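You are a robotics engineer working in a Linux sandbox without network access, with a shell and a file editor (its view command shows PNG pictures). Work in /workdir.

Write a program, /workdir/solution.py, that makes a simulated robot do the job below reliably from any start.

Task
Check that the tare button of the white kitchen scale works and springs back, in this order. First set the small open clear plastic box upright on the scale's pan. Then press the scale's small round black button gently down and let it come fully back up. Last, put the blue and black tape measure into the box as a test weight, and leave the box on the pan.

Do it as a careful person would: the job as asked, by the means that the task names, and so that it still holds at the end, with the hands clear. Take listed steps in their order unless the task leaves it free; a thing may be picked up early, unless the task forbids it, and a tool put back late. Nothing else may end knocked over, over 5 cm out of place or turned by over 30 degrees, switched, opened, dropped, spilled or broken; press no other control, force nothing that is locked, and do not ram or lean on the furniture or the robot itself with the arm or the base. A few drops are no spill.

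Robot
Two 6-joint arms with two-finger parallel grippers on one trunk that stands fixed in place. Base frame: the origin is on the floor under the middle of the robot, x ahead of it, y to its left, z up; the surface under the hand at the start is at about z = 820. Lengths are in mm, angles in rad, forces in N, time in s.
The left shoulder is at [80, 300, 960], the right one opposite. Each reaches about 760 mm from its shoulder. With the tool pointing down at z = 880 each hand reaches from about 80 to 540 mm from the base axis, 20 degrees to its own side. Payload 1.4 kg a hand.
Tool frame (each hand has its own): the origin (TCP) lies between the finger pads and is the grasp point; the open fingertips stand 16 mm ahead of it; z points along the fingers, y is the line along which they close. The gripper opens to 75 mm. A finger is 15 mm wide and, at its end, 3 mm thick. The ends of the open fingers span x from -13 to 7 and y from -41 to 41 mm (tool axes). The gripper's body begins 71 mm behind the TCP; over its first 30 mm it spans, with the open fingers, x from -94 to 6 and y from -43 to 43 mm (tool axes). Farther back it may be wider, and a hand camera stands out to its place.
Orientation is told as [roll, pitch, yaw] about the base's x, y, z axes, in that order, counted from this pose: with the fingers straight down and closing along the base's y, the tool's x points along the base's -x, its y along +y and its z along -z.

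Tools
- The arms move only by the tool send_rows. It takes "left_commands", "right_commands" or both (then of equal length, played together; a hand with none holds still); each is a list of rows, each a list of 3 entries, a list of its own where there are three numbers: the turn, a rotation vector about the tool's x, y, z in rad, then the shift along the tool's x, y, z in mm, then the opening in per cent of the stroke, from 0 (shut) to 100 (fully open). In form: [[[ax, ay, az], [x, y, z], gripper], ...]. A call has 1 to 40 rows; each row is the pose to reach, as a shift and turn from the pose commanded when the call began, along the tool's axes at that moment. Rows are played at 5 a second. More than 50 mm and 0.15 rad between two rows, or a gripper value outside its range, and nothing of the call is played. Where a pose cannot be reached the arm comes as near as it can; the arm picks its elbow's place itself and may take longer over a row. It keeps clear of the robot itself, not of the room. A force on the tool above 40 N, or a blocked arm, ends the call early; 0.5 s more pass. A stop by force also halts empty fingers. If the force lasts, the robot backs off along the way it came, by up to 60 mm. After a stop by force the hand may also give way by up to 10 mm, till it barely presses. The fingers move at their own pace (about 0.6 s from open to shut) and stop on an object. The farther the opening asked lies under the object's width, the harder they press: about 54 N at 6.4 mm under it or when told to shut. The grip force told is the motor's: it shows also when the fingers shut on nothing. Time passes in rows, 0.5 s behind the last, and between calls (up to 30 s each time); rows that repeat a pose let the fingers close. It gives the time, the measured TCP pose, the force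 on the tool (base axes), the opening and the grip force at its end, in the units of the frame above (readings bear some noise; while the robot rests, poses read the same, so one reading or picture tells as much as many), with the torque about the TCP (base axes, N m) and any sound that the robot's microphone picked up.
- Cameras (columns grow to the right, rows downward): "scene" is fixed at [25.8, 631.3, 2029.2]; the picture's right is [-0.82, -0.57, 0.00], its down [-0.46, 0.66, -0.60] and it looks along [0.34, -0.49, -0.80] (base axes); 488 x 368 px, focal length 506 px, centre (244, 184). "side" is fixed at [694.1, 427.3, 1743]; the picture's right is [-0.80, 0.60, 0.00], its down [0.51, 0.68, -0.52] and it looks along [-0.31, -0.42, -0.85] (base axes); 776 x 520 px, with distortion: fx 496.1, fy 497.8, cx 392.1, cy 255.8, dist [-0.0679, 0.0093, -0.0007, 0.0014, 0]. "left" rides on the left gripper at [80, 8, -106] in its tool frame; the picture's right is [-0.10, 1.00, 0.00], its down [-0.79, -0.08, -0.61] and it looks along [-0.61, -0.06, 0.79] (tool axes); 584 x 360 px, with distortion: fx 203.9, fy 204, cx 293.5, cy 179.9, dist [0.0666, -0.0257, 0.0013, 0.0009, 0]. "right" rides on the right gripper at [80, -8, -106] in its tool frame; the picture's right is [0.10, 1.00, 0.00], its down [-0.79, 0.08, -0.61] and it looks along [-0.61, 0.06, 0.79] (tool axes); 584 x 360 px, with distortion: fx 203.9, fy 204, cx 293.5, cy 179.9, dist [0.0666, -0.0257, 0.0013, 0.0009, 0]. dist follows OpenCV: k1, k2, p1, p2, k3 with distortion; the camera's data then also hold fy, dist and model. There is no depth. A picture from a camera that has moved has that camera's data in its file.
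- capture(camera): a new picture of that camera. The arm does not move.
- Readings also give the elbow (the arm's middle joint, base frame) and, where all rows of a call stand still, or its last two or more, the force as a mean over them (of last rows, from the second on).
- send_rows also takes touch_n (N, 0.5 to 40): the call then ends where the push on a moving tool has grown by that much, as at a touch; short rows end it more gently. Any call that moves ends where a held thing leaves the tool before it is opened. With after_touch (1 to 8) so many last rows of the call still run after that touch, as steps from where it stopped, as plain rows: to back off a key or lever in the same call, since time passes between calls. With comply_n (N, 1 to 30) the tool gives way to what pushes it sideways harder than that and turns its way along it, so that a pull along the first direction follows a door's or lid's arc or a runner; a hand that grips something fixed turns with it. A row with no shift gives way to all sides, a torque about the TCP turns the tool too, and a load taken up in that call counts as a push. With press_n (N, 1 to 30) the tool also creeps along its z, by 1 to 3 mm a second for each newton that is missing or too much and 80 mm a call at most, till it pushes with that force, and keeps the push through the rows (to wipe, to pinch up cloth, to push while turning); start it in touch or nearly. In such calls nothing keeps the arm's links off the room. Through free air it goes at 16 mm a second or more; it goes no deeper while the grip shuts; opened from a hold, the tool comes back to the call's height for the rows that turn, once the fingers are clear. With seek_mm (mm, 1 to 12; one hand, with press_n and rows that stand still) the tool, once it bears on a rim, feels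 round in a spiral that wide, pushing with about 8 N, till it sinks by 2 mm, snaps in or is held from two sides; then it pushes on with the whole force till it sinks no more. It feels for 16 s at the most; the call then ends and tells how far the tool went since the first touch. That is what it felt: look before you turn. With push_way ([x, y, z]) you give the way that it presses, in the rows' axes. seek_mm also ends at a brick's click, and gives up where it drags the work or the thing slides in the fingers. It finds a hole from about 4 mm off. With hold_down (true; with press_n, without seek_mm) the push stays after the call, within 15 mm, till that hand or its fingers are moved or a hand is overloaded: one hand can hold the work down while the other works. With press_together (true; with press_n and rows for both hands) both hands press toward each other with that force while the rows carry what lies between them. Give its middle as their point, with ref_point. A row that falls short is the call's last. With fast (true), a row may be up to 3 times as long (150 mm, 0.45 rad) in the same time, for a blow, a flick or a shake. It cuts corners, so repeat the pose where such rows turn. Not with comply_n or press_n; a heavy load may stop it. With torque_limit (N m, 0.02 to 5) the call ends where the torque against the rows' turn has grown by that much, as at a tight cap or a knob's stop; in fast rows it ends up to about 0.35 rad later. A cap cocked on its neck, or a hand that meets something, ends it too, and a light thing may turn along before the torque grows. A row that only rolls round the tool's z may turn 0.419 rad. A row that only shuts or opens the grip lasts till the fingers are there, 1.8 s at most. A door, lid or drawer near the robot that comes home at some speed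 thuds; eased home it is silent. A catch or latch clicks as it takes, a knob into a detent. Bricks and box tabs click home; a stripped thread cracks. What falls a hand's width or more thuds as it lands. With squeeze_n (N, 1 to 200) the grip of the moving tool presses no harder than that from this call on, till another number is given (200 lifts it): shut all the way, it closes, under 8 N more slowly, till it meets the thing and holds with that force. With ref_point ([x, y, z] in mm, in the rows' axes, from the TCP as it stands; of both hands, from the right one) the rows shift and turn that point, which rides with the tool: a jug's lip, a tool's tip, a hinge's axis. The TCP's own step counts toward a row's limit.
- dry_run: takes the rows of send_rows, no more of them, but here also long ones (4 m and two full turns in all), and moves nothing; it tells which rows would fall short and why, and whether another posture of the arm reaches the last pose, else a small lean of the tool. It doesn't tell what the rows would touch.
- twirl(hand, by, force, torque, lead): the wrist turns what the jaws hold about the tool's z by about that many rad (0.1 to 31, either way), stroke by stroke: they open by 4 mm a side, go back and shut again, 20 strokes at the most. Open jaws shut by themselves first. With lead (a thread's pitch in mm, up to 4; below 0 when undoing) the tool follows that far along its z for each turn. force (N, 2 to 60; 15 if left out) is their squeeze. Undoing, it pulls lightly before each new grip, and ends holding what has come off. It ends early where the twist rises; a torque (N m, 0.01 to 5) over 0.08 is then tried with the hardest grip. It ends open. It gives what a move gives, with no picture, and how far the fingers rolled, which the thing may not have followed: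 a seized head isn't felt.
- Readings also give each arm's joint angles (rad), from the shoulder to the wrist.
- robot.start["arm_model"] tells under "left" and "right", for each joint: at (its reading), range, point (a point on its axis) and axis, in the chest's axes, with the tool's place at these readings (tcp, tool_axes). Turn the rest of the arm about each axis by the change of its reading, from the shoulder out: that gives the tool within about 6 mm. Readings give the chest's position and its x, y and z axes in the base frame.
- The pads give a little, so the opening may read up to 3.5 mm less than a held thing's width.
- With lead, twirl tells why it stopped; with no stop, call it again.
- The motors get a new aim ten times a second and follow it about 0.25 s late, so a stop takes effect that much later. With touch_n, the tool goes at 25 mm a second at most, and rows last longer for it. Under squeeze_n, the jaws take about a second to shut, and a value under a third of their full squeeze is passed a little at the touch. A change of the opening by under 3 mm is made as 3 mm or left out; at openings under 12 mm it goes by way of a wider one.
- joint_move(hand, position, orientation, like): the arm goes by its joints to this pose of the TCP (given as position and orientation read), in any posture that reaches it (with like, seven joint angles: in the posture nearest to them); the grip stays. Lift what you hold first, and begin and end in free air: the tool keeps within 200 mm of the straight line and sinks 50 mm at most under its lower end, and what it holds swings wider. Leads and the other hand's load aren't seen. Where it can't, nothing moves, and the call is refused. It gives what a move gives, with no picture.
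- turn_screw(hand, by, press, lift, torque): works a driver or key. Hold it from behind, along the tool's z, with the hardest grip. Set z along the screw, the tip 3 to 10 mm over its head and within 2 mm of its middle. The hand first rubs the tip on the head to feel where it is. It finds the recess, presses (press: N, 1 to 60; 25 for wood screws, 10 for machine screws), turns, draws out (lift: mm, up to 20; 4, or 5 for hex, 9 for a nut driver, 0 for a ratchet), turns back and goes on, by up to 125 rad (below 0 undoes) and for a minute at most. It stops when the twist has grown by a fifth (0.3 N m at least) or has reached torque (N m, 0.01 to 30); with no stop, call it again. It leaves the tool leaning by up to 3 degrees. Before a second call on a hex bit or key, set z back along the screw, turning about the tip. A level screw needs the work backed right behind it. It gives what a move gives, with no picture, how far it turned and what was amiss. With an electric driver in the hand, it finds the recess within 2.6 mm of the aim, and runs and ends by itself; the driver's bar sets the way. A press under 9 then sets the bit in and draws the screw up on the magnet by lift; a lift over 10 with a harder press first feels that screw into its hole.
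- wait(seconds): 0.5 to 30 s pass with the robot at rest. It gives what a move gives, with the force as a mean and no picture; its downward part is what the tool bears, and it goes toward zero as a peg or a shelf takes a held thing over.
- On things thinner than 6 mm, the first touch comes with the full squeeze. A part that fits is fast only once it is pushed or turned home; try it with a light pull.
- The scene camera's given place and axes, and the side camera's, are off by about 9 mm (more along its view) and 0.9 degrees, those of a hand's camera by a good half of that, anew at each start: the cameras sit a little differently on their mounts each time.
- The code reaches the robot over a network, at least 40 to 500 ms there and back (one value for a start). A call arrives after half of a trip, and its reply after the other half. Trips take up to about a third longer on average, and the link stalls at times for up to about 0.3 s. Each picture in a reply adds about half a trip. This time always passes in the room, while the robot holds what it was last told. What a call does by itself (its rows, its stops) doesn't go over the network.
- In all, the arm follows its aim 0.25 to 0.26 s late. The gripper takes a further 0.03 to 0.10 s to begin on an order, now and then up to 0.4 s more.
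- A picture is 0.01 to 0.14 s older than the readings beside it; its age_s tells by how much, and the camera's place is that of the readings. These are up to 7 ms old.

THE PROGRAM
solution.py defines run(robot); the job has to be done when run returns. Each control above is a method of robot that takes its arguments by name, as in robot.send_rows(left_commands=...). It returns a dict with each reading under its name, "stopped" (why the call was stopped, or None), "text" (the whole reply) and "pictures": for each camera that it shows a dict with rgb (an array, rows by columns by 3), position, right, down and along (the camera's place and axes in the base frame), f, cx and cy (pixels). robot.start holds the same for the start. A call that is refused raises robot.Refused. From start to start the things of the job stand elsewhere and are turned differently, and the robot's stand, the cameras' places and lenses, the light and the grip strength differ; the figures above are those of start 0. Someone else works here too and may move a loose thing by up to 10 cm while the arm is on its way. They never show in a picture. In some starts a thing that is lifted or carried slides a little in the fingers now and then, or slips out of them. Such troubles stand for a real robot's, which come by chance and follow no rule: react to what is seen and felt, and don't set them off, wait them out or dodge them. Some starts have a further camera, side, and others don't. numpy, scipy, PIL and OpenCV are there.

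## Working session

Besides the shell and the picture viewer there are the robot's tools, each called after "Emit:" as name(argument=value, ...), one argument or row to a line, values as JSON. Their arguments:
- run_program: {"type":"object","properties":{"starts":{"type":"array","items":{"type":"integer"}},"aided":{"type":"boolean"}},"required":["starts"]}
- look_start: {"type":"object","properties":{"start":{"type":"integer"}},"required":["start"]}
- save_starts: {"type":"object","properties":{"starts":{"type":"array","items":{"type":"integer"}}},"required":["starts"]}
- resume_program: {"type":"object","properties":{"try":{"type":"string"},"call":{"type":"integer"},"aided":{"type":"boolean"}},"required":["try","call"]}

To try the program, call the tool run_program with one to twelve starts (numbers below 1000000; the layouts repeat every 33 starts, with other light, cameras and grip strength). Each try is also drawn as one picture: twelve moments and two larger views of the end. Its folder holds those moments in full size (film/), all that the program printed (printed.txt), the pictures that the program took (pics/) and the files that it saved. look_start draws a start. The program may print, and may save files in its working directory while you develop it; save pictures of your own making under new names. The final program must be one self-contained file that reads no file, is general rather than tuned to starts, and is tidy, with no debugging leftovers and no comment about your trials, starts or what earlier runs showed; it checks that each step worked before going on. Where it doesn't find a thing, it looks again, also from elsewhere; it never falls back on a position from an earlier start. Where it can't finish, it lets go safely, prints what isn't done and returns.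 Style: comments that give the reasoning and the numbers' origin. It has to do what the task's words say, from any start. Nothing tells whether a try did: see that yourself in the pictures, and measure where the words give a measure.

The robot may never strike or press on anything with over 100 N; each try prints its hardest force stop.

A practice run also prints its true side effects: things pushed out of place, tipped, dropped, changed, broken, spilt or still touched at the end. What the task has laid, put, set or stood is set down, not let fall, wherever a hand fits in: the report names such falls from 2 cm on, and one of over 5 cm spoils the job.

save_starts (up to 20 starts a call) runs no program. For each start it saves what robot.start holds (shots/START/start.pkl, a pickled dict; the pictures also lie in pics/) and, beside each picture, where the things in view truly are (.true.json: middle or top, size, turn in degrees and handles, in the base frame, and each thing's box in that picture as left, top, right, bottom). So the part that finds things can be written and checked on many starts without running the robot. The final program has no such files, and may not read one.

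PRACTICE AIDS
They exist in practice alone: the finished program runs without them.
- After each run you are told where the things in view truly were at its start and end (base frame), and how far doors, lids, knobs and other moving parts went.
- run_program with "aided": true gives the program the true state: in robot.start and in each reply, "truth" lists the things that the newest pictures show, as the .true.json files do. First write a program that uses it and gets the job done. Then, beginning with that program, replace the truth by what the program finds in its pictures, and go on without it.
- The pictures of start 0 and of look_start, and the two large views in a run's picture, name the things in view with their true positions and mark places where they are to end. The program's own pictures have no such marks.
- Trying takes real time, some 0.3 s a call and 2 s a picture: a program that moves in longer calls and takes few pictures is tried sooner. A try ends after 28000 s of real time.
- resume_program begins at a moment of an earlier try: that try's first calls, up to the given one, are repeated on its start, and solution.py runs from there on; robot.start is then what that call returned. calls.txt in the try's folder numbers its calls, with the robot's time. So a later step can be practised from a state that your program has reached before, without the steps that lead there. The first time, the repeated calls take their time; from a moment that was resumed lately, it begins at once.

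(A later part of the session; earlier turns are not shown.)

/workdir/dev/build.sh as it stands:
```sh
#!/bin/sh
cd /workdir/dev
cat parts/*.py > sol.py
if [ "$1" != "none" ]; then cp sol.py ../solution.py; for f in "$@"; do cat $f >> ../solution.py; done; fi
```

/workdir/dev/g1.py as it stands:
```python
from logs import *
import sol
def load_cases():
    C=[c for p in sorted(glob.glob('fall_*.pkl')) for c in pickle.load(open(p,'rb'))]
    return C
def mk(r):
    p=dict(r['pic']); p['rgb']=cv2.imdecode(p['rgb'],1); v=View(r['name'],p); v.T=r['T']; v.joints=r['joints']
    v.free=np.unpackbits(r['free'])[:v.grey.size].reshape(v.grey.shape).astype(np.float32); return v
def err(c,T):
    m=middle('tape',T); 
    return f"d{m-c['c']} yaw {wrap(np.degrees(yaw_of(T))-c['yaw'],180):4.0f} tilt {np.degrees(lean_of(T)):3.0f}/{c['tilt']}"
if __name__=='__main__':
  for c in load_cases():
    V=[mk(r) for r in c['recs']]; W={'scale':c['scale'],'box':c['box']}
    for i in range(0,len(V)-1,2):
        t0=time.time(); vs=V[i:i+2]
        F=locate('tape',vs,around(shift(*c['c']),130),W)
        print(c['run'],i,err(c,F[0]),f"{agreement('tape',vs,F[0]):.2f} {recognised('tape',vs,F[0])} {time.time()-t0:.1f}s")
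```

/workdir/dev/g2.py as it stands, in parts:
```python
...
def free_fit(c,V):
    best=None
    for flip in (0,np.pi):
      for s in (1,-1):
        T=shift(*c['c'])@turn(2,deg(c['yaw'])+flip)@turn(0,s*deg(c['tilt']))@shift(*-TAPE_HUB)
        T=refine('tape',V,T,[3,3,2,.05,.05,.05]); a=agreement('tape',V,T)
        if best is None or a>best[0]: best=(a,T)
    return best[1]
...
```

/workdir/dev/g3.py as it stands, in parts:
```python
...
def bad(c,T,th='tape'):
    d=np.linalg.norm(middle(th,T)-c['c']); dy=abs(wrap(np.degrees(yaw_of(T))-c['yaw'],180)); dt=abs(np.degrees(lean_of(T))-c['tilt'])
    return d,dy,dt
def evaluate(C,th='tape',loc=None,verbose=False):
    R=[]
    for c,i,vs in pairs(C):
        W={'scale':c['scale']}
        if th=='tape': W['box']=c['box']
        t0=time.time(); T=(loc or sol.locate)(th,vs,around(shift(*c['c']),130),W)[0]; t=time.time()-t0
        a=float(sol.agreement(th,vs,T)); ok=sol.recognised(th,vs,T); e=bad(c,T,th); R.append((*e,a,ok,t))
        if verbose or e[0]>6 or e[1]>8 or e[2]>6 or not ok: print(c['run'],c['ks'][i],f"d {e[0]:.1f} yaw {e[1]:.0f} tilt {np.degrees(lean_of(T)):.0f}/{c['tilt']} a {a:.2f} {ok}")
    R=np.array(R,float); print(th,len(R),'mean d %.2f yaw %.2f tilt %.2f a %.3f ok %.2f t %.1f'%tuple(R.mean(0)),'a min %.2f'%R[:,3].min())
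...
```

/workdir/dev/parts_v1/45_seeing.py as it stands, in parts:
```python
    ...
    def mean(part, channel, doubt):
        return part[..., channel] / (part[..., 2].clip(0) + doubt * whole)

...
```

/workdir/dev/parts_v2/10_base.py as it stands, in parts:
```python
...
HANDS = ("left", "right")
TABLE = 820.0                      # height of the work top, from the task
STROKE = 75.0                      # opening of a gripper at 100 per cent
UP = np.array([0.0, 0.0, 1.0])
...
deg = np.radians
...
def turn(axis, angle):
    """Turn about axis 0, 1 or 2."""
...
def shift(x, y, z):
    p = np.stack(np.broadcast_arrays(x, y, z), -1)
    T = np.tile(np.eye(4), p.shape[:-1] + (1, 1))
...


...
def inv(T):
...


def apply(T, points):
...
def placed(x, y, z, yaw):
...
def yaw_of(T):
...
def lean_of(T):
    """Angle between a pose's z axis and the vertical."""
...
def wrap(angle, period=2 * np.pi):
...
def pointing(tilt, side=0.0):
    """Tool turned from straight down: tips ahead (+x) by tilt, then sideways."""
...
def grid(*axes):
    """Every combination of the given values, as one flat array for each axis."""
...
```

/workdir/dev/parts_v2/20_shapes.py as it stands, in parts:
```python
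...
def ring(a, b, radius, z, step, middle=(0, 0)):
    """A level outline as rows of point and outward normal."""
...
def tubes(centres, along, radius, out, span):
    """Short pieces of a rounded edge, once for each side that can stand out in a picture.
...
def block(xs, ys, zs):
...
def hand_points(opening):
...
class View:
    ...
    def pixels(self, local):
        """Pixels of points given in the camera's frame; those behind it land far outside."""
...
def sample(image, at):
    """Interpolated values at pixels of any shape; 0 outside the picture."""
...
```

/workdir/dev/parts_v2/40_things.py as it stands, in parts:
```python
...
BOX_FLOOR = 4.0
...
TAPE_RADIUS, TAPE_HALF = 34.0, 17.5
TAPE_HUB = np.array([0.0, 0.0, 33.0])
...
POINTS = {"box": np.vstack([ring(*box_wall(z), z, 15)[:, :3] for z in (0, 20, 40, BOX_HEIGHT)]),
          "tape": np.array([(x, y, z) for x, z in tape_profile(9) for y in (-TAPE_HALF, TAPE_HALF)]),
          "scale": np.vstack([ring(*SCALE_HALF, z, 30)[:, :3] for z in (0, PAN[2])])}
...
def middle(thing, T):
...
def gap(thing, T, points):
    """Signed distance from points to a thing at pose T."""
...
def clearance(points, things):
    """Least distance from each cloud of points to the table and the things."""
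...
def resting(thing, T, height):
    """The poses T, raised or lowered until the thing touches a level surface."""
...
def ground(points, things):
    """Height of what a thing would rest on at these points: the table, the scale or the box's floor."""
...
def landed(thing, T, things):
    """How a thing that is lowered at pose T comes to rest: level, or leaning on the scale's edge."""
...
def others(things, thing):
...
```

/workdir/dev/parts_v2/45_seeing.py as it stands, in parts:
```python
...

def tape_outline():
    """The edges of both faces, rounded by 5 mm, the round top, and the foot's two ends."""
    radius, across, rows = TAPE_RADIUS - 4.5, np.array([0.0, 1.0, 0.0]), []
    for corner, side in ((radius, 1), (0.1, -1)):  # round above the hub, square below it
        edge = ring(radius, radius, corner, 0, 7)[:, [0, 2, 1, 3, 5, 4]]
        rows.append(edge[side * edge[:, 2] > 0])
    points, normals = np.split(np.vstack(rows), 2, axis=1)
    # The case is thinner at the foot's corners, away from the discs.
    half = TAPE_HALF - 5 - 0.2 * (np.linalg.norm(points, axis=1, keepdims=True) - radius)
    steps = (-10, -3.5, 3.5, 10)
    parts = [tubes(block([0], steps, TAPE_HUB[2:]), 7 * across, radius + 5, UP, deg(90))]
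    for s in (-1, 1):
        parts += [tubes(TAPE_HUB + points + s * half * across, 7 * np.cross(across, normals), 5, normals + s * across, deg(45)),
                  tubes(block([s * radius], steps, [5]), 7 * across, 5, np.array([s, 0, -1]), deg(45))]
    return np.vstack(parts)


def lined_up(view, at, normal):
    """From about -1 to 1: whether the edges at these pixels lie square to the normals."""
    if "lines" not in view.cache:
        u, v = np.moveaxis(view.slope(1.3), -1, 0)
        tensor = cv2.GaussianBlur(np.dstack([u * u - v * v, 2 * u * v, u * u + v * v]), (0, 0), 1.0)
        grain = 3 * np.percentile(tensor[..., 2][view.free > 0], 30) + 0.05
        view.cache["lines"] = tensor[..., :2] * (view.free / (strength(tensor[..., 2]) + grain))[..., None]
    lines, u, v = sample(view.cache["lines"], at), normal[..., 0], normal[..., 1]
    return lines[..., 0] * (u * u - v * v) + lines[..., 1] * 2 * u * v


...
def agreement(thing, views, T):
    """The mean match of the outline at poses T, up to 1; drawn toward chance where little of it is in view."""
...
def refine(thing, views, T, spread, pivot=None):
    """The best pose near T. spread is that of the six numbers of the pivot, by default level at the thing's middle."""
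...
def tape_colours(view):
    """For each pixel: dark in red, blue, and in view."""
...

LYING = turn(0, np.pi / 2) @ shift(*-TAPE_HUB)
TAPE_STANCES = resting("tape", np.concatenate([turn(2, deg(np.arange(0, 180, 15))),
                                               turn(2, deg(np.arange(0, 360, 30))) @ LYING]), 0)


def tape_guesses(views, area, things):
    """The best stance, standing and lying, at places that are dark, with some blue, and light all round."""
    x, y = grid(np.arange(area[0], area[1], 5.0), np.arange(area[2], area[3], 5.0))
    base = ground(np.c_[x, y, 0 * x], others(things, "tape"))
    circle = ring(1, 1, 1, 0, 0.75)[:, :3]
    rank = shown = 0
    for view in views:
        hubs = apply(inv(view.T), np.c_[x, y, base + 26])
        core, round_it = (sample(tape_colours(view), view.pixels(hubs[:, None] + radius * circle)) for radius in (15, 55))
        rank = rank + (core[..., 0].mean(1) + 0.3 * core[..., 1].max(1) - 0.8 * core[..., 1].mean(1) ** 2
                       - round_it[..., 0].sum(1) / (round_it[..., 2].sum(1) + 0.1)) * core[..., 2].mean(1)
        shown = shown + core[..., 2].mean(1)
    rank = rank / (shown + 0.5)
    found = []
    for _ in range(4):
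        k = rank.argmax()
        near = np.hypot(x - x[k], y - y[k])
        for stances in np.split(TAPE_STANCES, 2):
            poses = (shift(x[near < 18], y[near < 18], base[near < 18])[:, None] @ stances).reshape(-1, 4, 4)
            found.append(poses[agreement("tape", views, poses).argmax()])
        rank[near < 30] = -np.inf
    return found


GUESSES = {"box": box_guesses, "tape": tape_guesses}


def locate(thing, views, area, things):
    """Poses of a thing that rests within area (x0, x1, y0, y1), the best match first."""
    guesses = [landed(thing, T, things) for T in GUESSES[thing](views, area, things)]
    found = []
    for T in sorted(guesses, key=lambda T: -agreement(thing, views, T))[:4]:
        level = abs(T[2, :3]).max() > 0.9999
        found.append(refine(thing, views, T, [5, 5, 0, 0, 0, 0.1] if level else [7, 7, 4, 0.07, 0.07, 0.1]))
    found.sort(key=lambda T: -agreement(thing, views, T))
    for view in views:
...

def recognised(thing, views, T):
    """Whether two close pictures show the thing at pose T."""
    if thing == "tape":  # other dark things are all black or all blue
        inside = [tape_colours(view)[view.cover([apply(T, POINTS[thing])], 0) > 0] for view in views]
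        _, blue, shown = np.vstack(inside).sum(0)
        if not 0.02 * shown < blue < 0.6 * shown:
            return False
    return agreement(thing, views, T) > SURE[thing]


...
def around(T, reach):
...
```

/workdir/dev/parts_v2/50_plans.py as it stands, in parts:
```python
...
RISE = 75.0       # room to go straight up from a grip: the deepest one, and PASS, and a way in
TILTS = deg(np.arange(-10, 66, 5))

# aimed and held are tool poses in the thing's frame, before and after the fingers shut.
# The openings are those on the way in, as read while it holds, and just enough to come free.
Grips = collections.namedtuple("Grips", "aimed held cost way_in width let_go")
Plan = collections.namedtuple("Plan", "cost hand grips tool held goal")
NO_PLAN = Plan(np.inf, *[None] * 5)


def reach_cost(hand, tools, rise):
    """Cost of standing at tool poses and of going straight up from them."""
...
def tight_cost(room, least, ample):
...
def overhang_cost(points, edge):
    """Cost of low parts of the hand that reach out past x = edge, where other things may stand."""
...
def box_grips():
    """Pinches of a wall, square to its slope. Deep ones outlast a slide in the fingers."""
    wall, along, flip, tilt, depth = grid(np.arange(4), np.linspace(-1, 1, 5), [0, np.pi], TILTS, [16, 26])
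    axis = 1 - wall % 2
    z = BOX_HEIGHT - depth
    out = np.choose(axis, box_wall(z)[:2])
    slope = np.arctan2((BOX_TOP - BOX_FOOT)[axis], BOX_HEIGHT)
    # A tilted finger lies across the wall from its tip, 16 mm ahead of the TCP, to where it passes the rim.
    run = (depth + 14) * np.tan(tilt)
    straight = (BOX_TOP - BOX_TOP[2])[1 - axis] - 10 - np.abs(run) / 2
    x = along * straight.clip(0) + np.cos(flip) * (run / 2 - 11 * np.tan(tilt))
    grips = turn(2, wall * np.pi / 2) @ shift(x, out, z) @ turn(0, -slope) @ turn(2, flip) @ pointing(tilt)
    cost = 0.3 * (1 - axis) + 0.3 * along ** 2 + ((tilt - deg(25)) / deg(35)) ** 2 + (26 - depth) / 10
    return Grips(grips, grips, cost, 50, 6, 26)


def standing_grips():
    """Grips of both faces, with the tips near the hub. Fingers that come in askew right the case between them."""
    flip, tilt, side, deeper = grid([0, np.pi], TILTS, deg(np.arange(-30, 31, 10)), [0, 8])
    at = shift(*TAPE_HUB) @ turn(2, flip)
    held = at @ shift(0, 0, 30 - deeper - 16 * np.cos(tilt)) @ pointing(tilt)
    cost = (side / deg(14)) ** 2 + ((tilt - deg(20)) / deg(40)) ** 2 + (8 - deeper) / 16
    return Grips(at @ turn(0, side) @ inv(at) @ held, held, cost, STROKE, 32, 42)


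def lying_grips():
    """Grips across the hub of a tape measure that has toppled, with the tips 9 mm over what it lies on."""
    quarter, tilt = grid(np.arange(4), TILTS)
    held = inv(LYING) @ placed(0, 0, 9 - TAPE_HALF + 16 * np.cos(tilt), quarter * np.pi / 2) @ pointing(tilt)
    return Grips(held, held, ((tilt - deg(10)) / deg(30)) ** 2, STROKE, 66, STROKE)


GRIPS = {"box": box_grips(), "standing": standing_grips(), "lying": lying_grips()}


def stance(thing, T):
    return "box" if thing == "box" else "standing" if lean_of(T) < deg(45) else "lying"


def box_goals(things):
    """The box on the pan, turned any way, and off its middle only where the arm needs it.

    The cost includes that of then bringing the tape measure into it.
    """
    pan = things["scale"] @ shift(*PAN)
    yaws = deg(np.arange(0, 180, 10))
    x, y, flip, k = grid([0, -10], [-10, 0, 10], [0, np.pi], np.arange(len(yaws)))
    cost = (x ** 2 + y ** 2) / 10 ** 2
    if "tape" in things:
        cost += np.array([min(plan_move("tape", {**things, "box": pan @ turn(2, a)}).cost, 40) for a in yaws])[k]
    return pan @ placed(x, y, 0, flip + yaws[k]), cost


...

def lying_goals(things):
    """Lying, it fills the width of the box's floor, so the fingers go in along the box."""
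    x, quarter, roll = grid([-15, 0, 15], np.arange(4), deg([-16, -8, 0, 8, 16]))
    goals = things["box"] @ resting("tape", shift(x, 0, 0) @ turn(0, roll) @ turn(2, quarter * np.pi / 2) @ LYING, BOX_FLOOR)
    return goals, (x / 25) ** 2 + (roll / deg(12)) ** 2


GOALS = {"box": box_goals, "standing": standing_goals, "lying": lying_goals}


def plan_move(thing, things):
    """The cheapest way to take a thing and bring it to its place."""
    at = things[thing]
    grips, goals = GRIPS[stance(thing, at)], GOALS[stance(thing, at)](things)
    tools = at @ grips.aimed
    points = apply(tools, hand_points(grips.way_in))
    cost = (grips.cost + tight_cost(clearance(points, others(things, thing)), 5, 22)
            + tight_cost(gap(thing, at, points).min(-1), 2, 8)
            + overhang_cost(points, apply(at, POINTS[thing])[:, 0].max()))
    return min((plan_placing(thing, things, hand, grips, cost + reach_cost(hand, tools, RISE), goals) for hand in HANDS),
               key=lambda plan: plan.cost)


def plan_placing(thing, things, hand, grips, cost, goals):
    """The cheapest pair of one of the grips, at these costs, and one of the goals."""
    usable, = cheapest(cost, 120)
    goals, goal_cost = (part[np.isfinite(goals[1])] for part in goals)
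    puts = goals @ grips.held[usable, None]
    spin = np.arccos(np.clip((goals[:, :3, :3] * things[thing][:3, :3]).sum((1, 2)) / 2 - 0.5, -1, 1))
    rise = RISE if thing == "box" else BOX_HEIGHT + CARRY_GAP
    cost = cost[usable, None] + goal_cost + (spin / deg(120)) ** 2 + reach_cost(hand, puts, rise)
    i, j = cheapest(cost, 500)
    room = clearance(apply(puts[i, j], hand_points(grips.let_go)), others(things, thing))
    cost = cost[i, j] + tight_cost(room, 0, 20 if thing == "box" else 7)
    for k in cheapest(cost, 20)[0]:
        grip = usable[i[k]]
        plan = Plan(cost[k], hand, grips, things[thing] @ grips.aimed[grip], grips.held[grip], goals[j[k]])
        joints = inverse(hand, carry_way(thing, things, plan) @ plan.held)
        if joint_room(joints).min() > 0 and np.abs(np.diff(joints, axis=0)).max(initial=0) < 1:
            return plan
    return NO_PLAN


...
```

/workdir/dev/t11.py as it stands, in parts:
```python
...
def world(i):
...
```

```bash
cd /workdir/dev; export OMP_NUM_THREADS=1; python - <<'E'
import re
p='parts/45_seeing.py'; s=open(p).read()
old=s[s.index('LYING = turn(0'):s.index('def recognised')]
new='''LYING = turn(0, np.pi / 2) @ shift(*-TAPE_HUB)
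# Five groups: standing, and lying with the foot to each of four sides.
TAPE_STANCES = [resting("tape", poses, 0) for poses in [turn(2, deg(np.arange(0, 180, 15)))]
                + np.split(turn(2, deg(np.arange(0, 360, 18))) @ LYING, 4)]


def tape_guesses(views, area, things):
    """The best of each group of stances, at places that are dark, with some blue, and light all round."""
    x, y = grid(np.arange(area[0], area[1], 5.0), np.arange(area[2], area[3], 5.0))
    base = ground(np.c_[x, y, 0 * x], others(things, "tape"))
    circle = ring(1, 1, 1, 0, 0.75)[:, :3]
    rank = shown = 0
    for view in views:
        hubs = apply(inv(view.T), np.c_[x, y, base + 26])
        core, round_it = (sample(tape_colours(view), view.pixels(hubs[:, None] + radius * circle)) for radius in (15, 55))
        rank = rank + (core[..., 0].mean(1) + 0.3 * core[..., 1].max(1) - 0.8 * core[..., 1].mean(1) ** 2
                       - round_it[..., 0].sum(1) / (round_it[..., 2].sum(1) + 0.1)) * core[..., 2].mean(1)
        shown = shown + core[..., 2].mean(1)
    rank = rank / (shown + 0.5)
    found = []
    for _ in range(4):
        k = rank.argmax()
        near = np.hypot(x - x[k], y - y[k])
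        places = shift(x, y, base)[near < 23]
        found += [best_of("tape", views, (places[:, None] @ stances).reshape(-1, 4, 4))[0] for stances in TAPE_STANCES]
        rank[near < 30] = -np.inf
    return found


GUESSES = {"box": box_guesses, "tape": tape_guesses}


def best_of(thing, views, poses):
    """The poses, the best match first."""
    poses = np.array(poses)
    return poses[np.argsort(-agreement(thing, views, poses))]


def locate(thing, views, area, things):
    """Poses of a thing that rests level within area (x0, x1, y0, y1), the best match first."""
    guesses = best_of(thing, views, GUESSES[thing](views, area, things))
    return best_of(thing, views, [refine(thing, views, T, [5, 5, 0, 0, 0, 0.1]) for T in guesses[:6]])


ANY_WAY = shift(0, 0, np.zeros(600))
ANY_WAY[:, :3, :3] = Rotation.random(len(ANY_WAY), random_state=0).as_matrix()


def tumbled(thing, views, level, things):
    """The best level pose, unless the thing matches clearly better askew: fallen, it may lean on something."""
    starts = [level, landed(thing, level, things)]
    if thing == "tape":  # in the box it stays any way round
        hub = middle(thing, level)
        hub[2] = ground(hub, others(things, thing)) + TAPE_HUB[2]
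        starts += list(best_of(thing, views, shift(*hub) @ ANY_WAY @ shift(*-TAPE_HUB))[:4])
    askew = best_of(thing, views, [refine(thing, views, T, [6, 6, 6, 0.15, 0.15, 0.15]) for T in starts])[0]
    askew = refine(thing, views, askew, [2, 2, 2, 0.05, 0.05, 0.05])
    leans = np.abs(askew[2, :3]).max() < np.cos(deg(5))
    return askew if leans and agreement(thing, views, askew) > agreement(thing, views, level) + 0.08 else level


'''
s=s.replace(old,new); open(p,'w').write(s)
E
./build.sh none; python - <<'E'
s=open('g3.py').read()
s=s.replace("T=(loc or sol.locate)(th,vs,around(shift(*c['c']),130),W)[0]","T=sol.tumbled(th,vs,sol.locate(th,vs,around(shift(*c['c']),130),W)[0],W)")
open('g3.py','w').write(s)
E
(python g3.py fb > o1 &) ; python g3.py t; sleep 45; cat o1
```

```text
012_start31 68 d 3.5 yaw 1 tilt 163/155 a 0.87 True
012_start43 18 d 6.5 yaw 1 tilt 0/1 a 0.82 True
012_start43 80 d 7.4 yaw 1 tilt 0/1 a 0.81 True
tape 53 mean d 2.56 yaw 1.08 tilt 1.21 a 0.890 ok 1.00 t 2.1 a min 0.77
```

```bash
cd /workdir/dev; sleep 45; cat o1
```

```text
012_start31 66 d 4.7 yaw 1 tilt 41/155 a 0.85 True
012_start31 71 d 13.6 yaw 17 tilt 125/155 a 0.74 True
015_start3305 50 d 4.2 yaw 35 tilt 97/1 a 0.80 True
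015_start6601 52 d 7.4 yaw 76 tilt 97/90 a 0.78 True
015_start13206 61 d 22.3 yaw 59 tilt 108/90 a 0.84 True
015_start13222 57 d 5.8 yaw 81 tilt 90/90 a 0.65 False
tape 36 mean d 4.01 yaw 8.61 tilt 7.65 a 0.849 ok 0.97 t 2.2 a min 0.65
010_start0 16 d 7.8 yaw 0 tilt 0/0 a 0.63 True
011_start4 23 d 6.7 yaw 0 tilt 0/0 a 0.80 True
012_start34 16 d 9.3 yaw 1 tilt 0/0 a 0.64 True
box 71 mean d 2.87 yaw 0.70 tilt 0.00 a 0.620 ok 1.00 t 1.6 a min 0.47
```

```bash
cd /workdir/dev; export OMP_NUM_THREADS=1; cat > g5.py <<'E'
from g3 import *; from g2 import free_fit
SH=shift(*grid(*[np.arange(-3,3.1,1.5)]*3))
def likeness(th,views,T):
    return np.mean([agreement(th,[v],SH@T).max() for v in views])
for c in load_cases():
  V=[mk(r) for r in c['recs']]; G=free_fit(c,V); W={'scale':c['scale'],'box':c['box']}
  for i in range(0,len(V)-1,2):
    vs=V[i:i+2]; F=locate('tape',vs,around(shift(*c['c']),130),W); lk=[likeness('tape',vs,T) for T in F]; lev=F[int(np.argmax(lk))]
    hub=middle('tape',lev); hub[2]=ground(hub,W)+33
    st=[lev,landed('tape',lev,W)]+list(best_of('tape',vs,shift(*hub)@ANY_WAY@shift(*-TAPE_HUB))[:4])
    A=[refine('tape',vs,T,[6,6,6,.15,.15,.15]) for T in st]; A=[refine('tape',vs,T,[2,2,2,.05,.05,.05]) for T in A]; la=[likeness('tape',vs,T) for T in A]; a=A[int(np.argmax(la))]
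    P=apply(a,POINTS['tape']); touch=min(gap(n,T,P).min() for n,T in W.items())
    print(c['run'][4:],i,c['tilt'],f"true {likeness('tape',vs,G):.2f} | lev %.0f %.0f %.0f"%bad(c,lev),f"{max(lk):.2f} (1st {lk[0]:.2f}) | askew %.0f %.0f %.0f"%bad(c,a),f"{max(la):.2f} touch {touch:.0f} low {(P[:,2]-ground(P,W)).min():.0f}")
E
python g5.py
```

```text
start31 0 155 true 0.62 | lev 5 1 155 0.71 (1st 0.71) | askew 5 1 114 0.77 touch -9 low -13
start31 2 155 true 0.58 | lev 5 1 155 0.58 (1st 0.58) | askew 4 1 0 0.82 touch 2 low 1
start31 4 155 true 0.62 | lev 14 4 155 0.45 (1st 0.45) | askew 14 17 30 0.71 touch -1 low 5
start31 6 155 true 0.68 | lev 4 2 155 0.61 (1st 0.61) | askew 2 1 2 0.80 touch -1 low -0
start6601 0 90 true 0.74 | lev 2 0 0 0.73 (1st 0.73) | askew 7 4 21 0.78 touch 13 low -8
start6601 2 90 true 0.81 | lev 2 2 0 0.81 (1st 0.81) | askew 1 1 1 0.82 touch 17 low -2
start6601 0 90 true 0.79 | lev 2 1 0 0.78 (1st 0.78) | askew 2 2 4 0.79 touch 14 low -4
start6601 0 90 true 0.66 | lev 3 3 0 0.66 (1st 0.66) | askew 11 50 5 0.70 touch -8 low -12
start13220 0 52 true 0.84 | lev 17 73 38 0.52 (1st 0.47) | askew 3 85 40 0.84 touch -1 low 1
start13220 2 52 true 0.90 | lev 16 1 38 0.74 (1st 0.74) | askew 2 0 1 0.90 touch -1 low -3
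start3305 0 1 true 0.76 | lev 3 1 1 0.75 (1st 0.75) | askew 4 0 2 0.77 touch 86 low -0
start3305 2 1 true 0.74 | lev 5 0 1 0.72 (1st 0.72) | askew 9 1 1 0.76 touch 87 low 6
start3305 4 1 true 0.65 | lev 3 1 1 0.64 (1st 0.64) | askew 4 2 5 0.73 touch 83 low -1
start3305 6 1 true 0.72 | lev 4 1 1 0.72 (1st 0.72) | askew 5 1 0 0.73 touch 87 low 2
start6601 0 90 true 0.81 | lev 4 7 0 0.57 (1st 0.57) | askew 7 83 38 0.72 touch 17 low -18
start6601 2 90 true 0.83 | lev 2 3 0 0.83 (1st 0.83) | askew 3 2 2 0.84 touch 21 low -1
start6601 4 90 true 0.81 | lev 2 4 0 0.80 (1st 0.80) | askew 2 2 0 0.81 touch 19 low -0
start6619 0 1 true 0.77 | lev 2 1 1 0.77 (1st 0.77) | askew 3 0 0 0.77 touch 22 low -0
start6619 2 1 true 0.78 | lev 1 3 1 0.78 (1st 0.78) | askew 5 2 2 0.80 touch 24 low 4
start9907 0 90 true 0.71 | lev 4 1 0 0.71 (1st 0.71) | askew 5 5 5 0.72 touch 15 low -2
start9907 2 90 true 0.79 | lev 6 1 0 0.78 (1st 0.78) | askew 5 2 3 0.80 touch 18 low -3
start9907 4 90 true 0.80 | lev 3 2 0 0.80 (1st 0.80) | askew 3 0 1 0.81 touch 16 low -0
start9911 0 90 true 0.85 | lev 3 2 0 0.84 (1st 0.84) | askew 2 1 3 0.85 touch 24 low -3
start9911 2 90 true 0.86 | lev 3 1 0 0.85 (1st 0.85) | askew 3 1 2 0.86 touch 23 low -3
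start9911 4 90 true 0.85 | lev 2 1 0 0.85 (1st 0.85) | askew 2 1 6 0.87 touch 23 low -3
start9920 0 90 true 0.85 | lev 3 0 0 0.85 (1st 0.85) | askew 3 0 1 0.86 touch 120 low -2
start9920 2 90 true 0.85 | lev 3 1 0 0.85 (1st 0.85) | askew 2 0 2 0.85 touch 119 low -3
start9920 4 90 true 0.86 | lev 3 1 0 0.86 (1st 0.86) | askew 4 1 0 0.86 touch 119 low 1
start13206 0 90 true 0.87 | lev 2 0 0 0.87 (1st 0.87) | askew 4 1 2 0.88 touch -1 low 1
start13206 2 90 true 0.71 | lev 2 1 0 0.70 (1st 0.70) | askew 3 2 4 0.72 touch -6 low -9
start13206 4 90 true 0.79 | lev 2 2 0 0.79 (1st 0.79) | askew 10 1 28 0.81 touch -5 low -8
start13206 6 90 true 0.68 | lev 2 0 0 0.68 (1st 0.68) | askew 22 59 18 0.77 touch -2 low 3
start13222 0 90 true 0.73 | lev 3 3 0 0.74 (1st 0.74) | askew 12 3 5 0.74 touch 4 low -0
start13222 2 90 true 0.66 | lev 3 8 0 0.64 (1st 0.61) | askew 13 2 9 0.74 touch 2 low 1
start13222 4 90 true 0.69 | lev 3 1 0 0.68 (1st 0.68) | askew 6 0 5 0.70 touch 5 low 0
start13232 0 90 true 0.77 | lev 5 2 0 0.76 (1st 0.76) | askew 5 1 2 0.78 touch 48 low -1/workdir/dev/g5.py:9: DeprecationWarning: Conversion of an array with ndim > 0 to a scalar is deprecated, and will error in future. Ensure you extract a single element from your array before performing this operation. (Deprecated NumPy 1.25.)
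  hub=middle('tape',lev); hub[2]=ground(hub,W)+33
```

```bash
cd /workdir/dev; export OMP_NUM_THREADS=1; cat > g6.py <<'E'
from g3 import *; from g2 import free_fit
for c in load_cases():
  if c['run'] not in('015_start6601','015_start13222'): continue
  V=[mk(r) for r in c['recs']]; G=free_fit(c,V); W={'scale':c['scale'],'box':c['box']}
  vs=V[0:2] if '6601' in c['run'] else V[2:4]
  print(c['run'],agreement('tape',vs,G),middle('tape',G),np.degrees(yaw_of(G)),G[2,1])
  gs=tape_guesses(vs,around(shift(*c['c']),130),W)
  for T in gs:
    a=agreement('tape',vs,T)
    if np.linalg.norm(middle('tape',T)-c['c'])<40:
        R=refine('tape',vs,T,[5,5,0,0,0,.1])
        print(middle('tape',T)-c['c'],f"{np.degrees(yaw_of(T)):.0f} {np.degrees(lean_of(T)):.0f} {a:.2f} -> {agreement('tape',vs,R):.2f} {np.degrees(yaw_of(R)):.0f}")
E
python g6.py
```

```text
015_start6601 0.8915539156201757 [496.2 172.2 836.5] 44.02273040205182 -0.9999002706474667
[-20.  -30.   17.3] 135 0 0.34 -> 0.35 134
[  5.  -15.    1.8] 18 90 0.38 -> 0.61 19
[-25.  -30.    1.8] 90 90 0.31 -> 0.34 88
[-25.  -30.    1.8] 180 90 0.32 -> 0.39 178
[-25.  -30.    1.8] -36 90 0.36 -> 0.38 -38
[ 15.  -15.   17.3] 45 0 0.40 -> 0.50 44
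[ 15.  -10.    1.8] 54 90 0.40 -> 0.61 51
[ 15.  -10.    1.8] 144 90 0.31 -> 0.78 133
[ 15.  -10.    1.8] -162 90 0.27 -> 0.79 -146
[ 20.  -30.    1.8] -72 90 0.32 -> 0.34 -74
[10.  -5.  17.3] 45 0 0.40 -> 0.50 45
[10.  -5.   1.8] 72 90 0.48 -> 0.57 75
[10.   0.   1.8] 90 90 0.45 -> 0.58 90
[10.   5.   1.8] 180 90 0.31 -> 0.59 -178
[10.  -5.   1.8] -18 90 0.33 -> 0.70 -29
[-10.  -10.   17.3] 120 0 0.35 -> 0.39 126
015_start13222 0.6157251270368558 [559.  120.  838.9] 164.7464983414183 0.9997232978272436
[-10.  -20.   17.3] 0 0 0.47 -> 0.50 2
[ -5.  -10.    1.8] 72 90 0.57 -> 0.65 67
[ -5.  -10.    1.8] 90 90 0.45 -> 0.59 75
[-10.   -5.    1.8] 180 90 0.46 -> 0.59 178
[-10.  -10.    1.8] -36 90 0.59 -> 0.62 -34
[-5.   0.  17.3] 105 0 0.41 -> 0.49 101
[-5.   0.   1.8] 72 90 0.40 -> 0.64 67
[-5.   0.   1.8] 162 90 0.55 -> 0.63 157
[-5.   0.   1.8] -162 90 0.55 -> 0.56 -162
[-10.   -5.    1.8] -54 90 0.49 -> 0.59 -43
[-10.  -20.   17.3] 0 0 0.47 -> 0.50 2
[ 0.  -5.   1.8] 72 90 0.58 -> 0.65 66
[ 0.  -5.   1.8] 90 90 0.52 -> 0.54 92
[ -5.  -10.    1.8] 180 90 0.46 -> 0.59 178
[ -5.  -10.    1.8] -18 90 0.59 -> 0.63 -23
```

```bash
cd /workdir/dev; export OMP_NUM_THREADS=1; python - <<'E'
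p='parts/45_seeing.py'; s=open(p).read()
old=s[s.index('def tape_outline'):s.index('def lined_up')]
new='''def tape_outline():
    """The edges of both faces, rounded by 5 mm, the round top, and the foot's two ends."""
    radius, across, rows = TAPE_RADIUS - 4.5, np.array([0.0, 1.0, 0.0]), []
    for corner, side in ((radius, 1), (0.1, -1)):  # round above the hub, square below it
        edge = ring(radius, radius, corner, 0, 7)[:, [0, 2, 1, 3, 5, 4]]
        rows.append(edge[side * edge[:, 2] > 0])
    points, normals = np.split(np.vstack(rows), 2, axis=1)
    # Toward the foot the case grows 4 mm longer, and thinner away from the discs.
    points[:, 0] *= 1 + 0.06 * (-points[:, 2] / radius).clip(0)
    half = TAPE_HALF - 5 - 0.12 * (np.linalg.norm(points, axis=1, keepdims=True) - radius)
    steps = (-10, -3.5, 3.5, 10)
    parts = [tubes(block([0], steps, TAPE_HUB[2:]), 7 * across, radius + 5, UP, deg(90))]
    for s in (-1, 1):
        parts += [tubes(TAPE_HUB + points + s * half * across, 7 * np.cross(across, normals), 5, normals + s * across, deg(45)),
                  tubes(block([s * (radius + 2)], steps, [4]), 7 * across, 5, np.array([s, 0, -1]), deg(45))]
    return np.vstack(parts)


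'''
s=s.replace(old,new)
old=s[s.index('def tape_guesses'):s.index('def recognised')]
new='''def tape_guesses(views, area, things):
    """The best of each group of stances, at places that are dark, with some blue, and light all round."""
    x, y = grid(np.arange(area[0], area[1], 5.0), np.arange(area[2], area[3], 5.0))
    base = ground(np.c_[x, y, 0 * x], others(things, "tape"))
    circle = ring(1, 1, 1, 0, 0.75)[:, :3]
    rank = shown = 0
    for view in views:
        hubs = apply(inv(view.T), np.c_[x, y, base + 26])
        core, round_it = (sample(tape_colours(view), view.pixels(hubs[:, None] + radius * circle)) for radius in (15, 55))
        rank = rank + (core[..., 0].mean(1) + 0.3 * core[..., 1].max(1) - 0.8 * core[..., 1].mean(1) ** 2
                       - round_it[..., 0].sum(1) / (round_it[..., 2].sum(1) + 0.1)) * core[..., 2].mean(1)
        shown = shown + core[..., 2].mean(1)
    rank = rank / (shown + 0.5)
    found = []
    for _ in range(4):
        k = rank.argmax()
        near = np.hypot(x - x[k], y - y[k])
        found += best_stances(views, shift(x, y, base)[near < 20])
        rank[near < 30] = -np.inf
    return found


def best_stances(views, places):
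    return [best_of("tape", views, (places[:, None] @ stances).reshape(-1, 4, 4))[0] for stances in TAPE_STANCES]


GUESSES = {"box": box_guesses, "tape": tape_guesses}
LEVEL = [5, 5, 0, 0, 0, 0.1]  # how far off a guess at a level thing may be


def best_of(thing, views, poses):
    """The poses, the best match first."""
    poses = np.array(poses)
    return poses[np.argsort(-agreement(thing, views, poses))]


def locate(thing, views, area, things):
    """Poses of a thing that rests level within area (x0, x1, y0, y1), the best match first."""
    guesses = best_of(thing, views, GUESSES[thing](views, area, things))
    return best_of(thing, views, [refine(thing, views, T, LEVEL) for T in guesses[:5]])


ANY_WAY = shift(0, 0, np.zeros(600))
ANY_WAY[:, :3, :3] = Rotation.random(len(ANY_WAY), random_state=0).as_matrix()


def examine(thing, views, T, things):
    """The pose of a thing that close pictures show at about T: level, unless it has fallen and leans on something."""
    things, hub = others(things, thing), middle(thing, T)
    starts = [T, landed(thing, T, things)]
    if thing == "tape":  # being nearly round, it is found at its place sooner than the right way round
        x, y = grid(*(c + np.arange(-12, 13, 3) for c in hub[:2]))
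        places = shift(x, y, ground(np.c_[x, y, 0 * x], things))
        T = best_of(thing, views, [T] + [refine(thing, views, S, LEVEL) for S in best_stances(views, places)])[0]
        starts += list(best_of(thing, views, places[len(x) // 2] @ shift(*TAPE_HUB) @ ANY_WAY @ shift(*-TAPE_HUB))[:4])
    askew = best_of(thing, views, [refine(thing, views, S, [6, 6, 6, 0.15, 0.15, 0.15]) for S in starts])[0]
    askew = refine(thing, views, askew, [2, 2, 2, 0.05, 0.05, 0.05])
    leans = min(gap(name, S, apply(askew, POINTS[thing])).min() for name, S in things.items()) < 6
    if leans and agreement(thing, views, askew) > agreement(thing, views, T) + 0.1:
        return askew if askew[2, 1] > 0 else askew @ turn(2, np.pi)  # the same shape, with its y side up
    return T


'''
s=s.replace(old,new); open(p,'w').write(s)
s=open('g3.py').read().replace('sol.tumbled','sol.examine'); open('g3.py','w').write(s)
E
./build.sh none; python g3.py f > o1 & python g3.py t; wait; cat o1
```

```text
012_start31 68 d 3.8 yaw 1 tilt 163/155 a 0.90 True
012_start43 80 d 6.7 yaw 1 tilt 0/1 a 0.82 True
tape 53 mean d 2.54 yaw 1.12 tilt 1.21 a 0.897 ok 1.00 t 2.4 a min 0.80
012_start31 66 d 5.2 yaw 1 tilt 0/155 a 0.79 True
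012_start31 71 d 13.2 yaw 12 tilt 133/155 a 0.75 True
014_start13220 73 d 3.9 yaw 89 tilt 91/52 a 0.92 True
015_start13222 57 d 2.7 yaw 2 tilt 90/90 a 0.64 False
tape 36 mean d 3.23 yaw 4.01 tilt 6.28 a 0.855 ok 0.97 t 2.5 a min 0.64
```

```bash
cd /workdir/dev; export OMP_NUM_THREADS=1; python - <<'E'
p='parts/50_plans.py'; s=open(p).read()
def rep(a,b,cnt=1):
    global s
    assert a in s,a
    s=s.replace(a,b,cnt)
rep('''# aimed and held are tool poses in the thing's frame, before and after the fingers shut.
# The openings are those on the way in, as read while it holds, and just enough to come free.
Grips = collections.namedtuple("Grips", "aimed held cost way_in width let_go")
Plan = collections.namedtuple("Plan", "cost hand grips tool held goal")
NO_PLAN = Plan(np.inf, *[None] * 5)
''','''# entry, aimed and held are tool poses in the thing's frame: where the hand comes
# down, where its fingers shut, and how they then hold the thing. The openings
# are those on the way in, as read while they hold, and just enough to come free.
Grips = collections.namedtuple("Grips", "entry aimed held cost way_in width let_go")
Plan = collections.namedtuple("Plan", "cost hand grips entry tool held goal")
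NO_PLAN = Plan(np.inf, *[None] * 6)
''')
rep("return Grips(grips, grips, cost, 50, 6, 26)","return Grips(grips, grips, grips, cost, 50, 6, 26)")
rep('''    return Grips(at @ turn(0, side) @ inv(at) @ held, held, cost, STROKE, 32, 42)''',
'''    aimed = at @ turn(0, side) @ inv(at) @ held
    return Grips(aimed, aimed, held, cost, STROKE, 32, 42)''')
old=s[s.index('def lying_grips'):s.index('GRIPS = {')]
rep(old,'''def lying_grips():
    """Grips across the hub of a tape measure that has toppled, with the tips low beside it.

    From end to end it is only 3 mm narrower than the open fingers. So they come
    down beside its round top where there is room, and that centres it as they slide in.
    """
    quarter, tilt, side, tips, lead = grid(np.arange(4), TILTS, deg([-8, 0, 8]), [9, 14], [0, 20, 38])
    ends = quarter % 2
    held = placed(0, 0, tips - TAPE_HALF + 16 * np.cos(tilt), quarter * np.pi / 2) @ pointing(tilt, side)
    cost = (((tilt - deg(15)) / deg(35)) ** 2 + (side / deg(8)) ** 2 + (tips - 9) / 5
            + np.where(ends, 3 * (1 - lead / 38) ** 2, np.where(lead, np.inf, 0)))
    held = inv(LYING) @ held
    return Grips(shift(0, 0, lead) @ held, held, held, cost, STROKE, 68, STROKE)


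''')
old=s[s.index('def lying_goals'):s.index('GOALS = {')]
rep(old,'''def lying_goals(things):
    """Lying, it fits only with its ends along the box, and the tapering walls guide it over the last 8 mm."""
    x, flip, roll, pitch = grid([-24, -12, 0, 12, 24], [0, np.pi], deg([-24, -12, 0, 12, 24]), deg(np.arange(-32, 33, 8)))
    goals = things["box"] @ resting("tape", placed(x, 0, 0, flip) @ turn(1, pitch) @ turn(0, roll) @ LYING, BOX_FLOOR)
    room = gap("box", things["box"], apply(goals, POINTS["tape"]) + 8 * UP).min(-1)
    return goals, (x / 25) ** 2 + (roll / deg(14)) ** 2 + (pitch / deg(16)) ** 2 + tight_cost(room, -3, 0)


''')
old=s[s.index('def plan_move'):s.index('def plan_placing')]
rep(old,'''def plan_move(thing, things, goals=None):
    """The cheapest way to take a thing and bring it to its place, or to one of these goals with their costs."""
    at = things[thing]
    grips, goals = GRIPS[stance(thing, at)], goals or GOALS[stance(thing, at)](things)
    tools = at @ np.stack([grips.entry, grips.aimed])
    points = apply(tools, hand_points(grips.way_in))
    cost = grips.cost + np.max(tight_cost(clearance(points, others(things, thing)), 3, 22)
                               + overhang_cost(points, apply(at, POINTS[thing])[:, 0].max()), 0)
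    cost += tight_cost(gap(thing, at, points[0]).min(-1), 2, 8)
    return min((plan_placing(thing, things, hand, grips, cost + reach_cost(hand, tools, RISE).max(0), goals)
                for hand in HANDS), key=lambda plan: plan.cost)


def plan_regrip(things, spots):
    """A move of the tape measure to one of these free spots, turned so that a new grip gets it into the box."""
    T = things["tape"]
    level = LYING if stance("tape", T) == "lying" else np.eye(4)
    goals = resting("tape", (np.array(spots)[:, None] @ turn(2, deg(np.arange(0, 360, 30))) @ level).reshape(-1, 4, 4), TABLE)
    cost = np.array([plan_move("tape", {**things, "tape": goal}).cost for goal in goals])
    lean = turn(0, deg([0, -10, 10, 0, 0])) @ turn(1, deg([0, 0, 0, -10, 10]))  # set on an edge it settles flat
    at = shift(*middle("tape", goals).T)[:, None]
    goals = resting("tape", (at @ lean @ inv(at) @ goals[:, None]).reshape(-1, 4, 4), TABLE)
    return plan_move("tape", things, (goals, (cost[:, None] + [0, 2, 2, 2, 2]).ravel()))


''')
rep('''        plan = Plan(cost[k], hand, grips, things[thing] @ grips.aimed[grip], grips.held[grip], goals[j[k]])''',
'''        plan = Plan(cost[k], hand, grips, things[thing] @ grips.entry[grip], things[thing] @ grips.aimed[grip],
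                    grips.held[grip], goals[j[k]])''')
open(p,'w').write(s)
E
./build.sh none; cat > t14.py <<'E'
from t11 import *
rng=np.random.default_rng(int(sys.argv[1])); n=d=r=0
for i in starts()[:31][int(sys.argv[1])::2]:
    W=world(i); home=[placed(*W['tape'][:2,3],TABLE,0.)]
    W['box']=plan_move('box',W).goal; out=[]; t0=time.time()
    for k in range(8):
        while True:
            p=W['scale'][:2,3]+[rng.uniform(-90,90),rng.uniform(110,260)]
            T=resting('tape',placed(*p,0,rng.uniform(0,6.28))@LYING,TABLE)
            if gap('scale',W['scale'],apply(T,POINTS['tape'])).min()>0: break
        X={**W,'tape':T}; pl=plan_move('tape',X); n+=1
        if pl is not NO_PLAN: d+=1; out.append(f'{pl.cost:.0f}')
        elif len(sys.argv)>2:
            pl=plan_regrip(X,home); r+=pl is not NO_PLAN; out.append(f'R{pl.cost:.0f}')
        else: out.append('-')
    print(i,W['scale'][:2,3],W['box'][:2,3],round(np.degrees(wrap(yaw_of(W['box']),np.pi))),' '.join(out),f'{time.time()-t0:.0f}s')
print(n,d,r)
E
python t14.py 0 r > o1 & python t14.py 1 r; wait; cat o1
```

```text
1 [500.  26.] [518.  26.] 20 6 R7 3 3 5 2 3 4 2s
3 [672.  20.] [680.  20.] -30 Rinf Rinf Rinf Rinf Rinf Rinf Rinf Rinf 8s
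5 [550.  29.] [568.  29.] -10 13 R9 8 7 R10 6 R7 6 7s
7 [500. -65.] [518. -65.] -40 R14 R12 5 R15 6 6 R15 9 6s
9 [583.  70.] [601.  70.] 10 7 7 5 R9 5 9 7 5 2s
11 [500. 126.] [518. 126.] 10 3 5 6 6 5 6 5 Rinf 2s
13 [550. -97.] [568. -97.] -40 5 R8 R9 5 7 7 R8 R12 7s
15 [500.  82.] [518.  82.] -10 5 6 3 4 5 3 3 3 1s
18 [500.  40.] [518.  40.] -30 6 4 5 5 6 R9 8 R9 4s
20 [518. -30.] [536. -30.] -10 6 5 7 8 6 R12 7 8 2s
22 [550. -13.] [568. -13.] -20 R11 R11 Rinf R12 6 10 11 R12 9s
24 [537.  20.] [555.  20.] -10 7 R10 8 9 R11 Rinf 5 5 3s
26 [600.  -6.] [618.  -6.] -10 Rinf R10 R14 R15 9 18 R9 R9 10s
29 [503.  20.] [521.  20.] -40 R8 5 6 5 6 6 7 R8 4s
31 [500.  65.] [518.  65.] -80 3 5 3 3 8 6 5 6 1s
120 79 29
0 [507.  70.] [525.  70.] -80 5 3 4 R6 3 4 3 5 2s
2 [600. -60.] [618. -60.] 50 7 R14 12 R11 10 R12 9 7 4s
4 [500.  42.] [518.  42.] -30 R9 6 R9 8 5 R10 4 5 5s
6 [567. -30.] [585. -30.] -30 R18 11 10 10 Rinf Rinf Rinf R13 7s
8 [550.  75.] [568.  75.] -10 6 6 7 5 6 7 R9 5 2s
10 [550. -64.] [568. -64.] -30 10 14 R7 14 R6 12 R9 R7 7s
12 [500.  20.] [518.  20.] -80 4 6 2 R7 6 2 4 5 2s
14 [550. -67.] [568. -67.] -40 15 11 11 16 14 R7 11 17 2s
17 [ 600. -149.] [ 618. -149.] 30 Rinf 10 Rinf 6 10 Rinf 13 12 3s
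19 [550. -90.] [568. -90.] -30 14 12 4 9 R18 4 R14 R19 4s
21 [ 550. -134.] [ 568. -134.] 40 11 R9 10 6 9 8 8 10 2s
23 [547. -30.] [565. -30.] -60 R12 R12 6 9 6 8 9 6 3s
25 [550. -25.] [568. -25.] -40 R7 9 R6 R10 10 R10 R6 R7 11s
27 [587.  20.] [605.  20.] 40 6 6 R8 7 5 4 4 5 2s
30 [600. -18.] [618. -18.] -20 11 11 17 R14 R19 R13 10 R14 6s
32 [600. -82.] [618. -82.] -20 17 R15 R24 R12 R12 R23 R13 Rinf 8s
128 82 39
```

```bash
cd /workdir/dev; export OMP_NUM_THREADS=1; python - <<'E'
p='parts/50_plans.py'; s=open(p).read()
def rep(a,b,cnt=1):
    global s
    assert a in s,a
    s=s.replace(a,b,cnt)
old=s[s.index('def plan_regrip'):s.index('def plan_placing')]
rep(old,'''def plan_regrip(things):
    """A move of the tape measure to beside the scale, turned so that a new grip gets it into the box."""
    x, y, yaw = grid([-75, -15], [-160, 160], deg(np.arange(0, 360, 30)))
    spots = things["scale"] @ placed(x, y, 0, yaw) @ (LYING if stance("tape", things["tape"]) == "lying" else np.eye(4))
    cost = np.array([plan_move("tape", {**things, "tape": T}).cost for T in resting("tape", spots, TABLE)])
    # Set on an edge, it settles flat.
    a, b = deg([[0, -10, 10, 0, 0], [0, 0, 0, -10, 10]])
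    hubs = shift(*middle("tape", spots).T)[:, None]
    goals = resting("tape", hubs @ turn(0, a) @ turn(1, b) @ inv(hubs) @ spots[:, None], TABLE)
    return plan_move("tape", things, (goals.reshape(-1, 4, 4), (cost[:, None] + 2 * (a != b)).ravel()))


''')
old=s[s.index('    if "tape" in things:\n        cost += np.array'):s.index('    return pan @ placed(x, y, 0, flip + yaws[k]), cost')]
rep(old,'''    worlds = [{**things, "box": pan @ turn(2, yaw)} for yaw in yaws]
    filling = [plan_move("tape", world).cost for world in worlds]
    if min(filling) == np.inf:
        filling = [plan_regrip(world).cost for world in worlds]
    cost += np.minimum(filling, HOPELESS)[k]
''')
rep('''TILTS = deg''','''HOPELESS = 60.0   # dearer than any plan that can be carried out
TILTS = deg''')
open(p,'w').write(s)
s=open('t14.py').read()
s=s.replace("pl=plan_regrip(X,home); r+=pl is not NO_PLAN; out.append(f'R{pl.cost:.0f}')","""pl=plan_regrip(X); r+=pl is not NO_PLAN
            out.append(f'R{pl.cost:.0f}' if pl is not NO_PLAN else f'B{plan_move("box",X).cost:.0f}{(inv(W["scale"])@T)[:2,3].round()}')""")
open('t14.py','w').write(s)
E
./build.sh none; python t14.py 0 r > o1 & python t14.py 1 r; wait; cat o1
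```

```text
Still running in the background as job /tmp/bash_jobs.1000/7dd51330e8b4 (pid 2253).
```

```bash
cat /tmp/bash_jobs.1000/7dd51330e8b4/stdout
```

```text
1 [500.  26.] [518.  26.] 20 6 R7 3 3 5 2 3 4 7s
3 [672.  20.] [680.  20.] -30 B17[-34. 166.] B62[ 66. 231.] B16[-91. 157.] B12[-52. 226.] B62[ 45. 167.] B12[ 35. 187.] B12[-33. 219.] B62[ 83. 149.] 341s
5 [550.  29.] [568.  29.] -10 13 R9 8 7 R10 6 R7 6 17s
7 [500. -65.] [518. -65.] -40 R7 R7 5 R8 6 6 R8 9 25s
9 [583.  70.] [601.  70.] 10 7 7 5 R9 5 9 7 5 5s
11 [500. 126.] [518. 126.] 10 3 5 6 6 5 6 5 B60[ 95. 125.] 118s
13 [550. -97.] [568. -97.] -40 5 R6 R6 5 7 7 R6 R7 20s
15 [500.  82.] [518.  82.] -10 5 6 3 4 5 3 3 3 1s
18 [500.  40.] [518.  40.] -30 6 4 5 5 6 R8 8 R8 11s
20 [518. -30.] [536. -30.] -10 6 5 7 8 6 R7 7 8 6s
22 [550. -13.] [568. -13.] -20 R10 R7 B61[ 41. 147.] R10 6 10 11 R8 106s
24 [537.  20.] [555.  20.] -10 7 R8 8 9 R10 B61[ 17. 136.] 5 5 106s
26 [600.  -6.] [618.  -6.] -10 B61[112. 196.] R11 R13 R15 9 18 R10 R10 101s
29 [503.  20.] [521.  20.] -40 R7 5 6 5 6 6 7 R7 13s
31 [500.  65.] [518.  65.] -80 3 5 3 3 8 6 5 6 1s
120 79 29
0 [507.  70.] [525.  70.] -80 5 3 4 R6 3 4 3 5 7s
2 [600. -60.] [618. -60.] 50 7 R14 12 R10 10 R12 9 7 15s
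4 [500.  42.] [518.  42.] -30 R7 6 R7 8 5 R8 4 5 22s
6 [567. -30.] [585. -30.] -30 R7 11 10 10 B61[110. 123.] R7 R7 R6 120s
8 [550.  75.] [568.  75.] -10 6 6 7 5 6 7 R9 5 5s
10 [550. -64.] [568. -64.] -30 10 14 R6 14 R6 12 R8 R7 20s
12 [500.  20.] [518.  20.] -80 4 6 2 R6 6 2 4 5 6s
14 [550. -67.] [568. -67.] -40 15 11 11 16 14 R6 11 17 5s
17 [ 600. -149.] [ 618. -149.] 30 B61[ 56. 185.] 10 R10 6 10 R12 13 12 89s
19 [550. -90.] [568. -90.] -30 14 12 4 9 R6 4 R6 R7 18s
21 [ 550. -134.] [ 568. -134.] 40 11 R8 10 6 9 8 8 10 7s
23 [547. -30.] [565. -30.] -60 R6 R6 6 9 6 8 9 6 12s
25 [550. -25.] [568. -25.] -40 R7 9 R6 R10 10 R10 R6 R7 34s
27 [587.  20.] [605.  20.] 40 6 6 R8 7 5 4 4 5 6s
30 [600. -18.] [618. -18.] -20 11 11 17 R13 R18 R9 10 R9 18s
32 [600. -82.] [618. -82.] -20 17 R10 R11 R7 R7 R12 R8 B61[117. 166.] 115s
128 82 43
```

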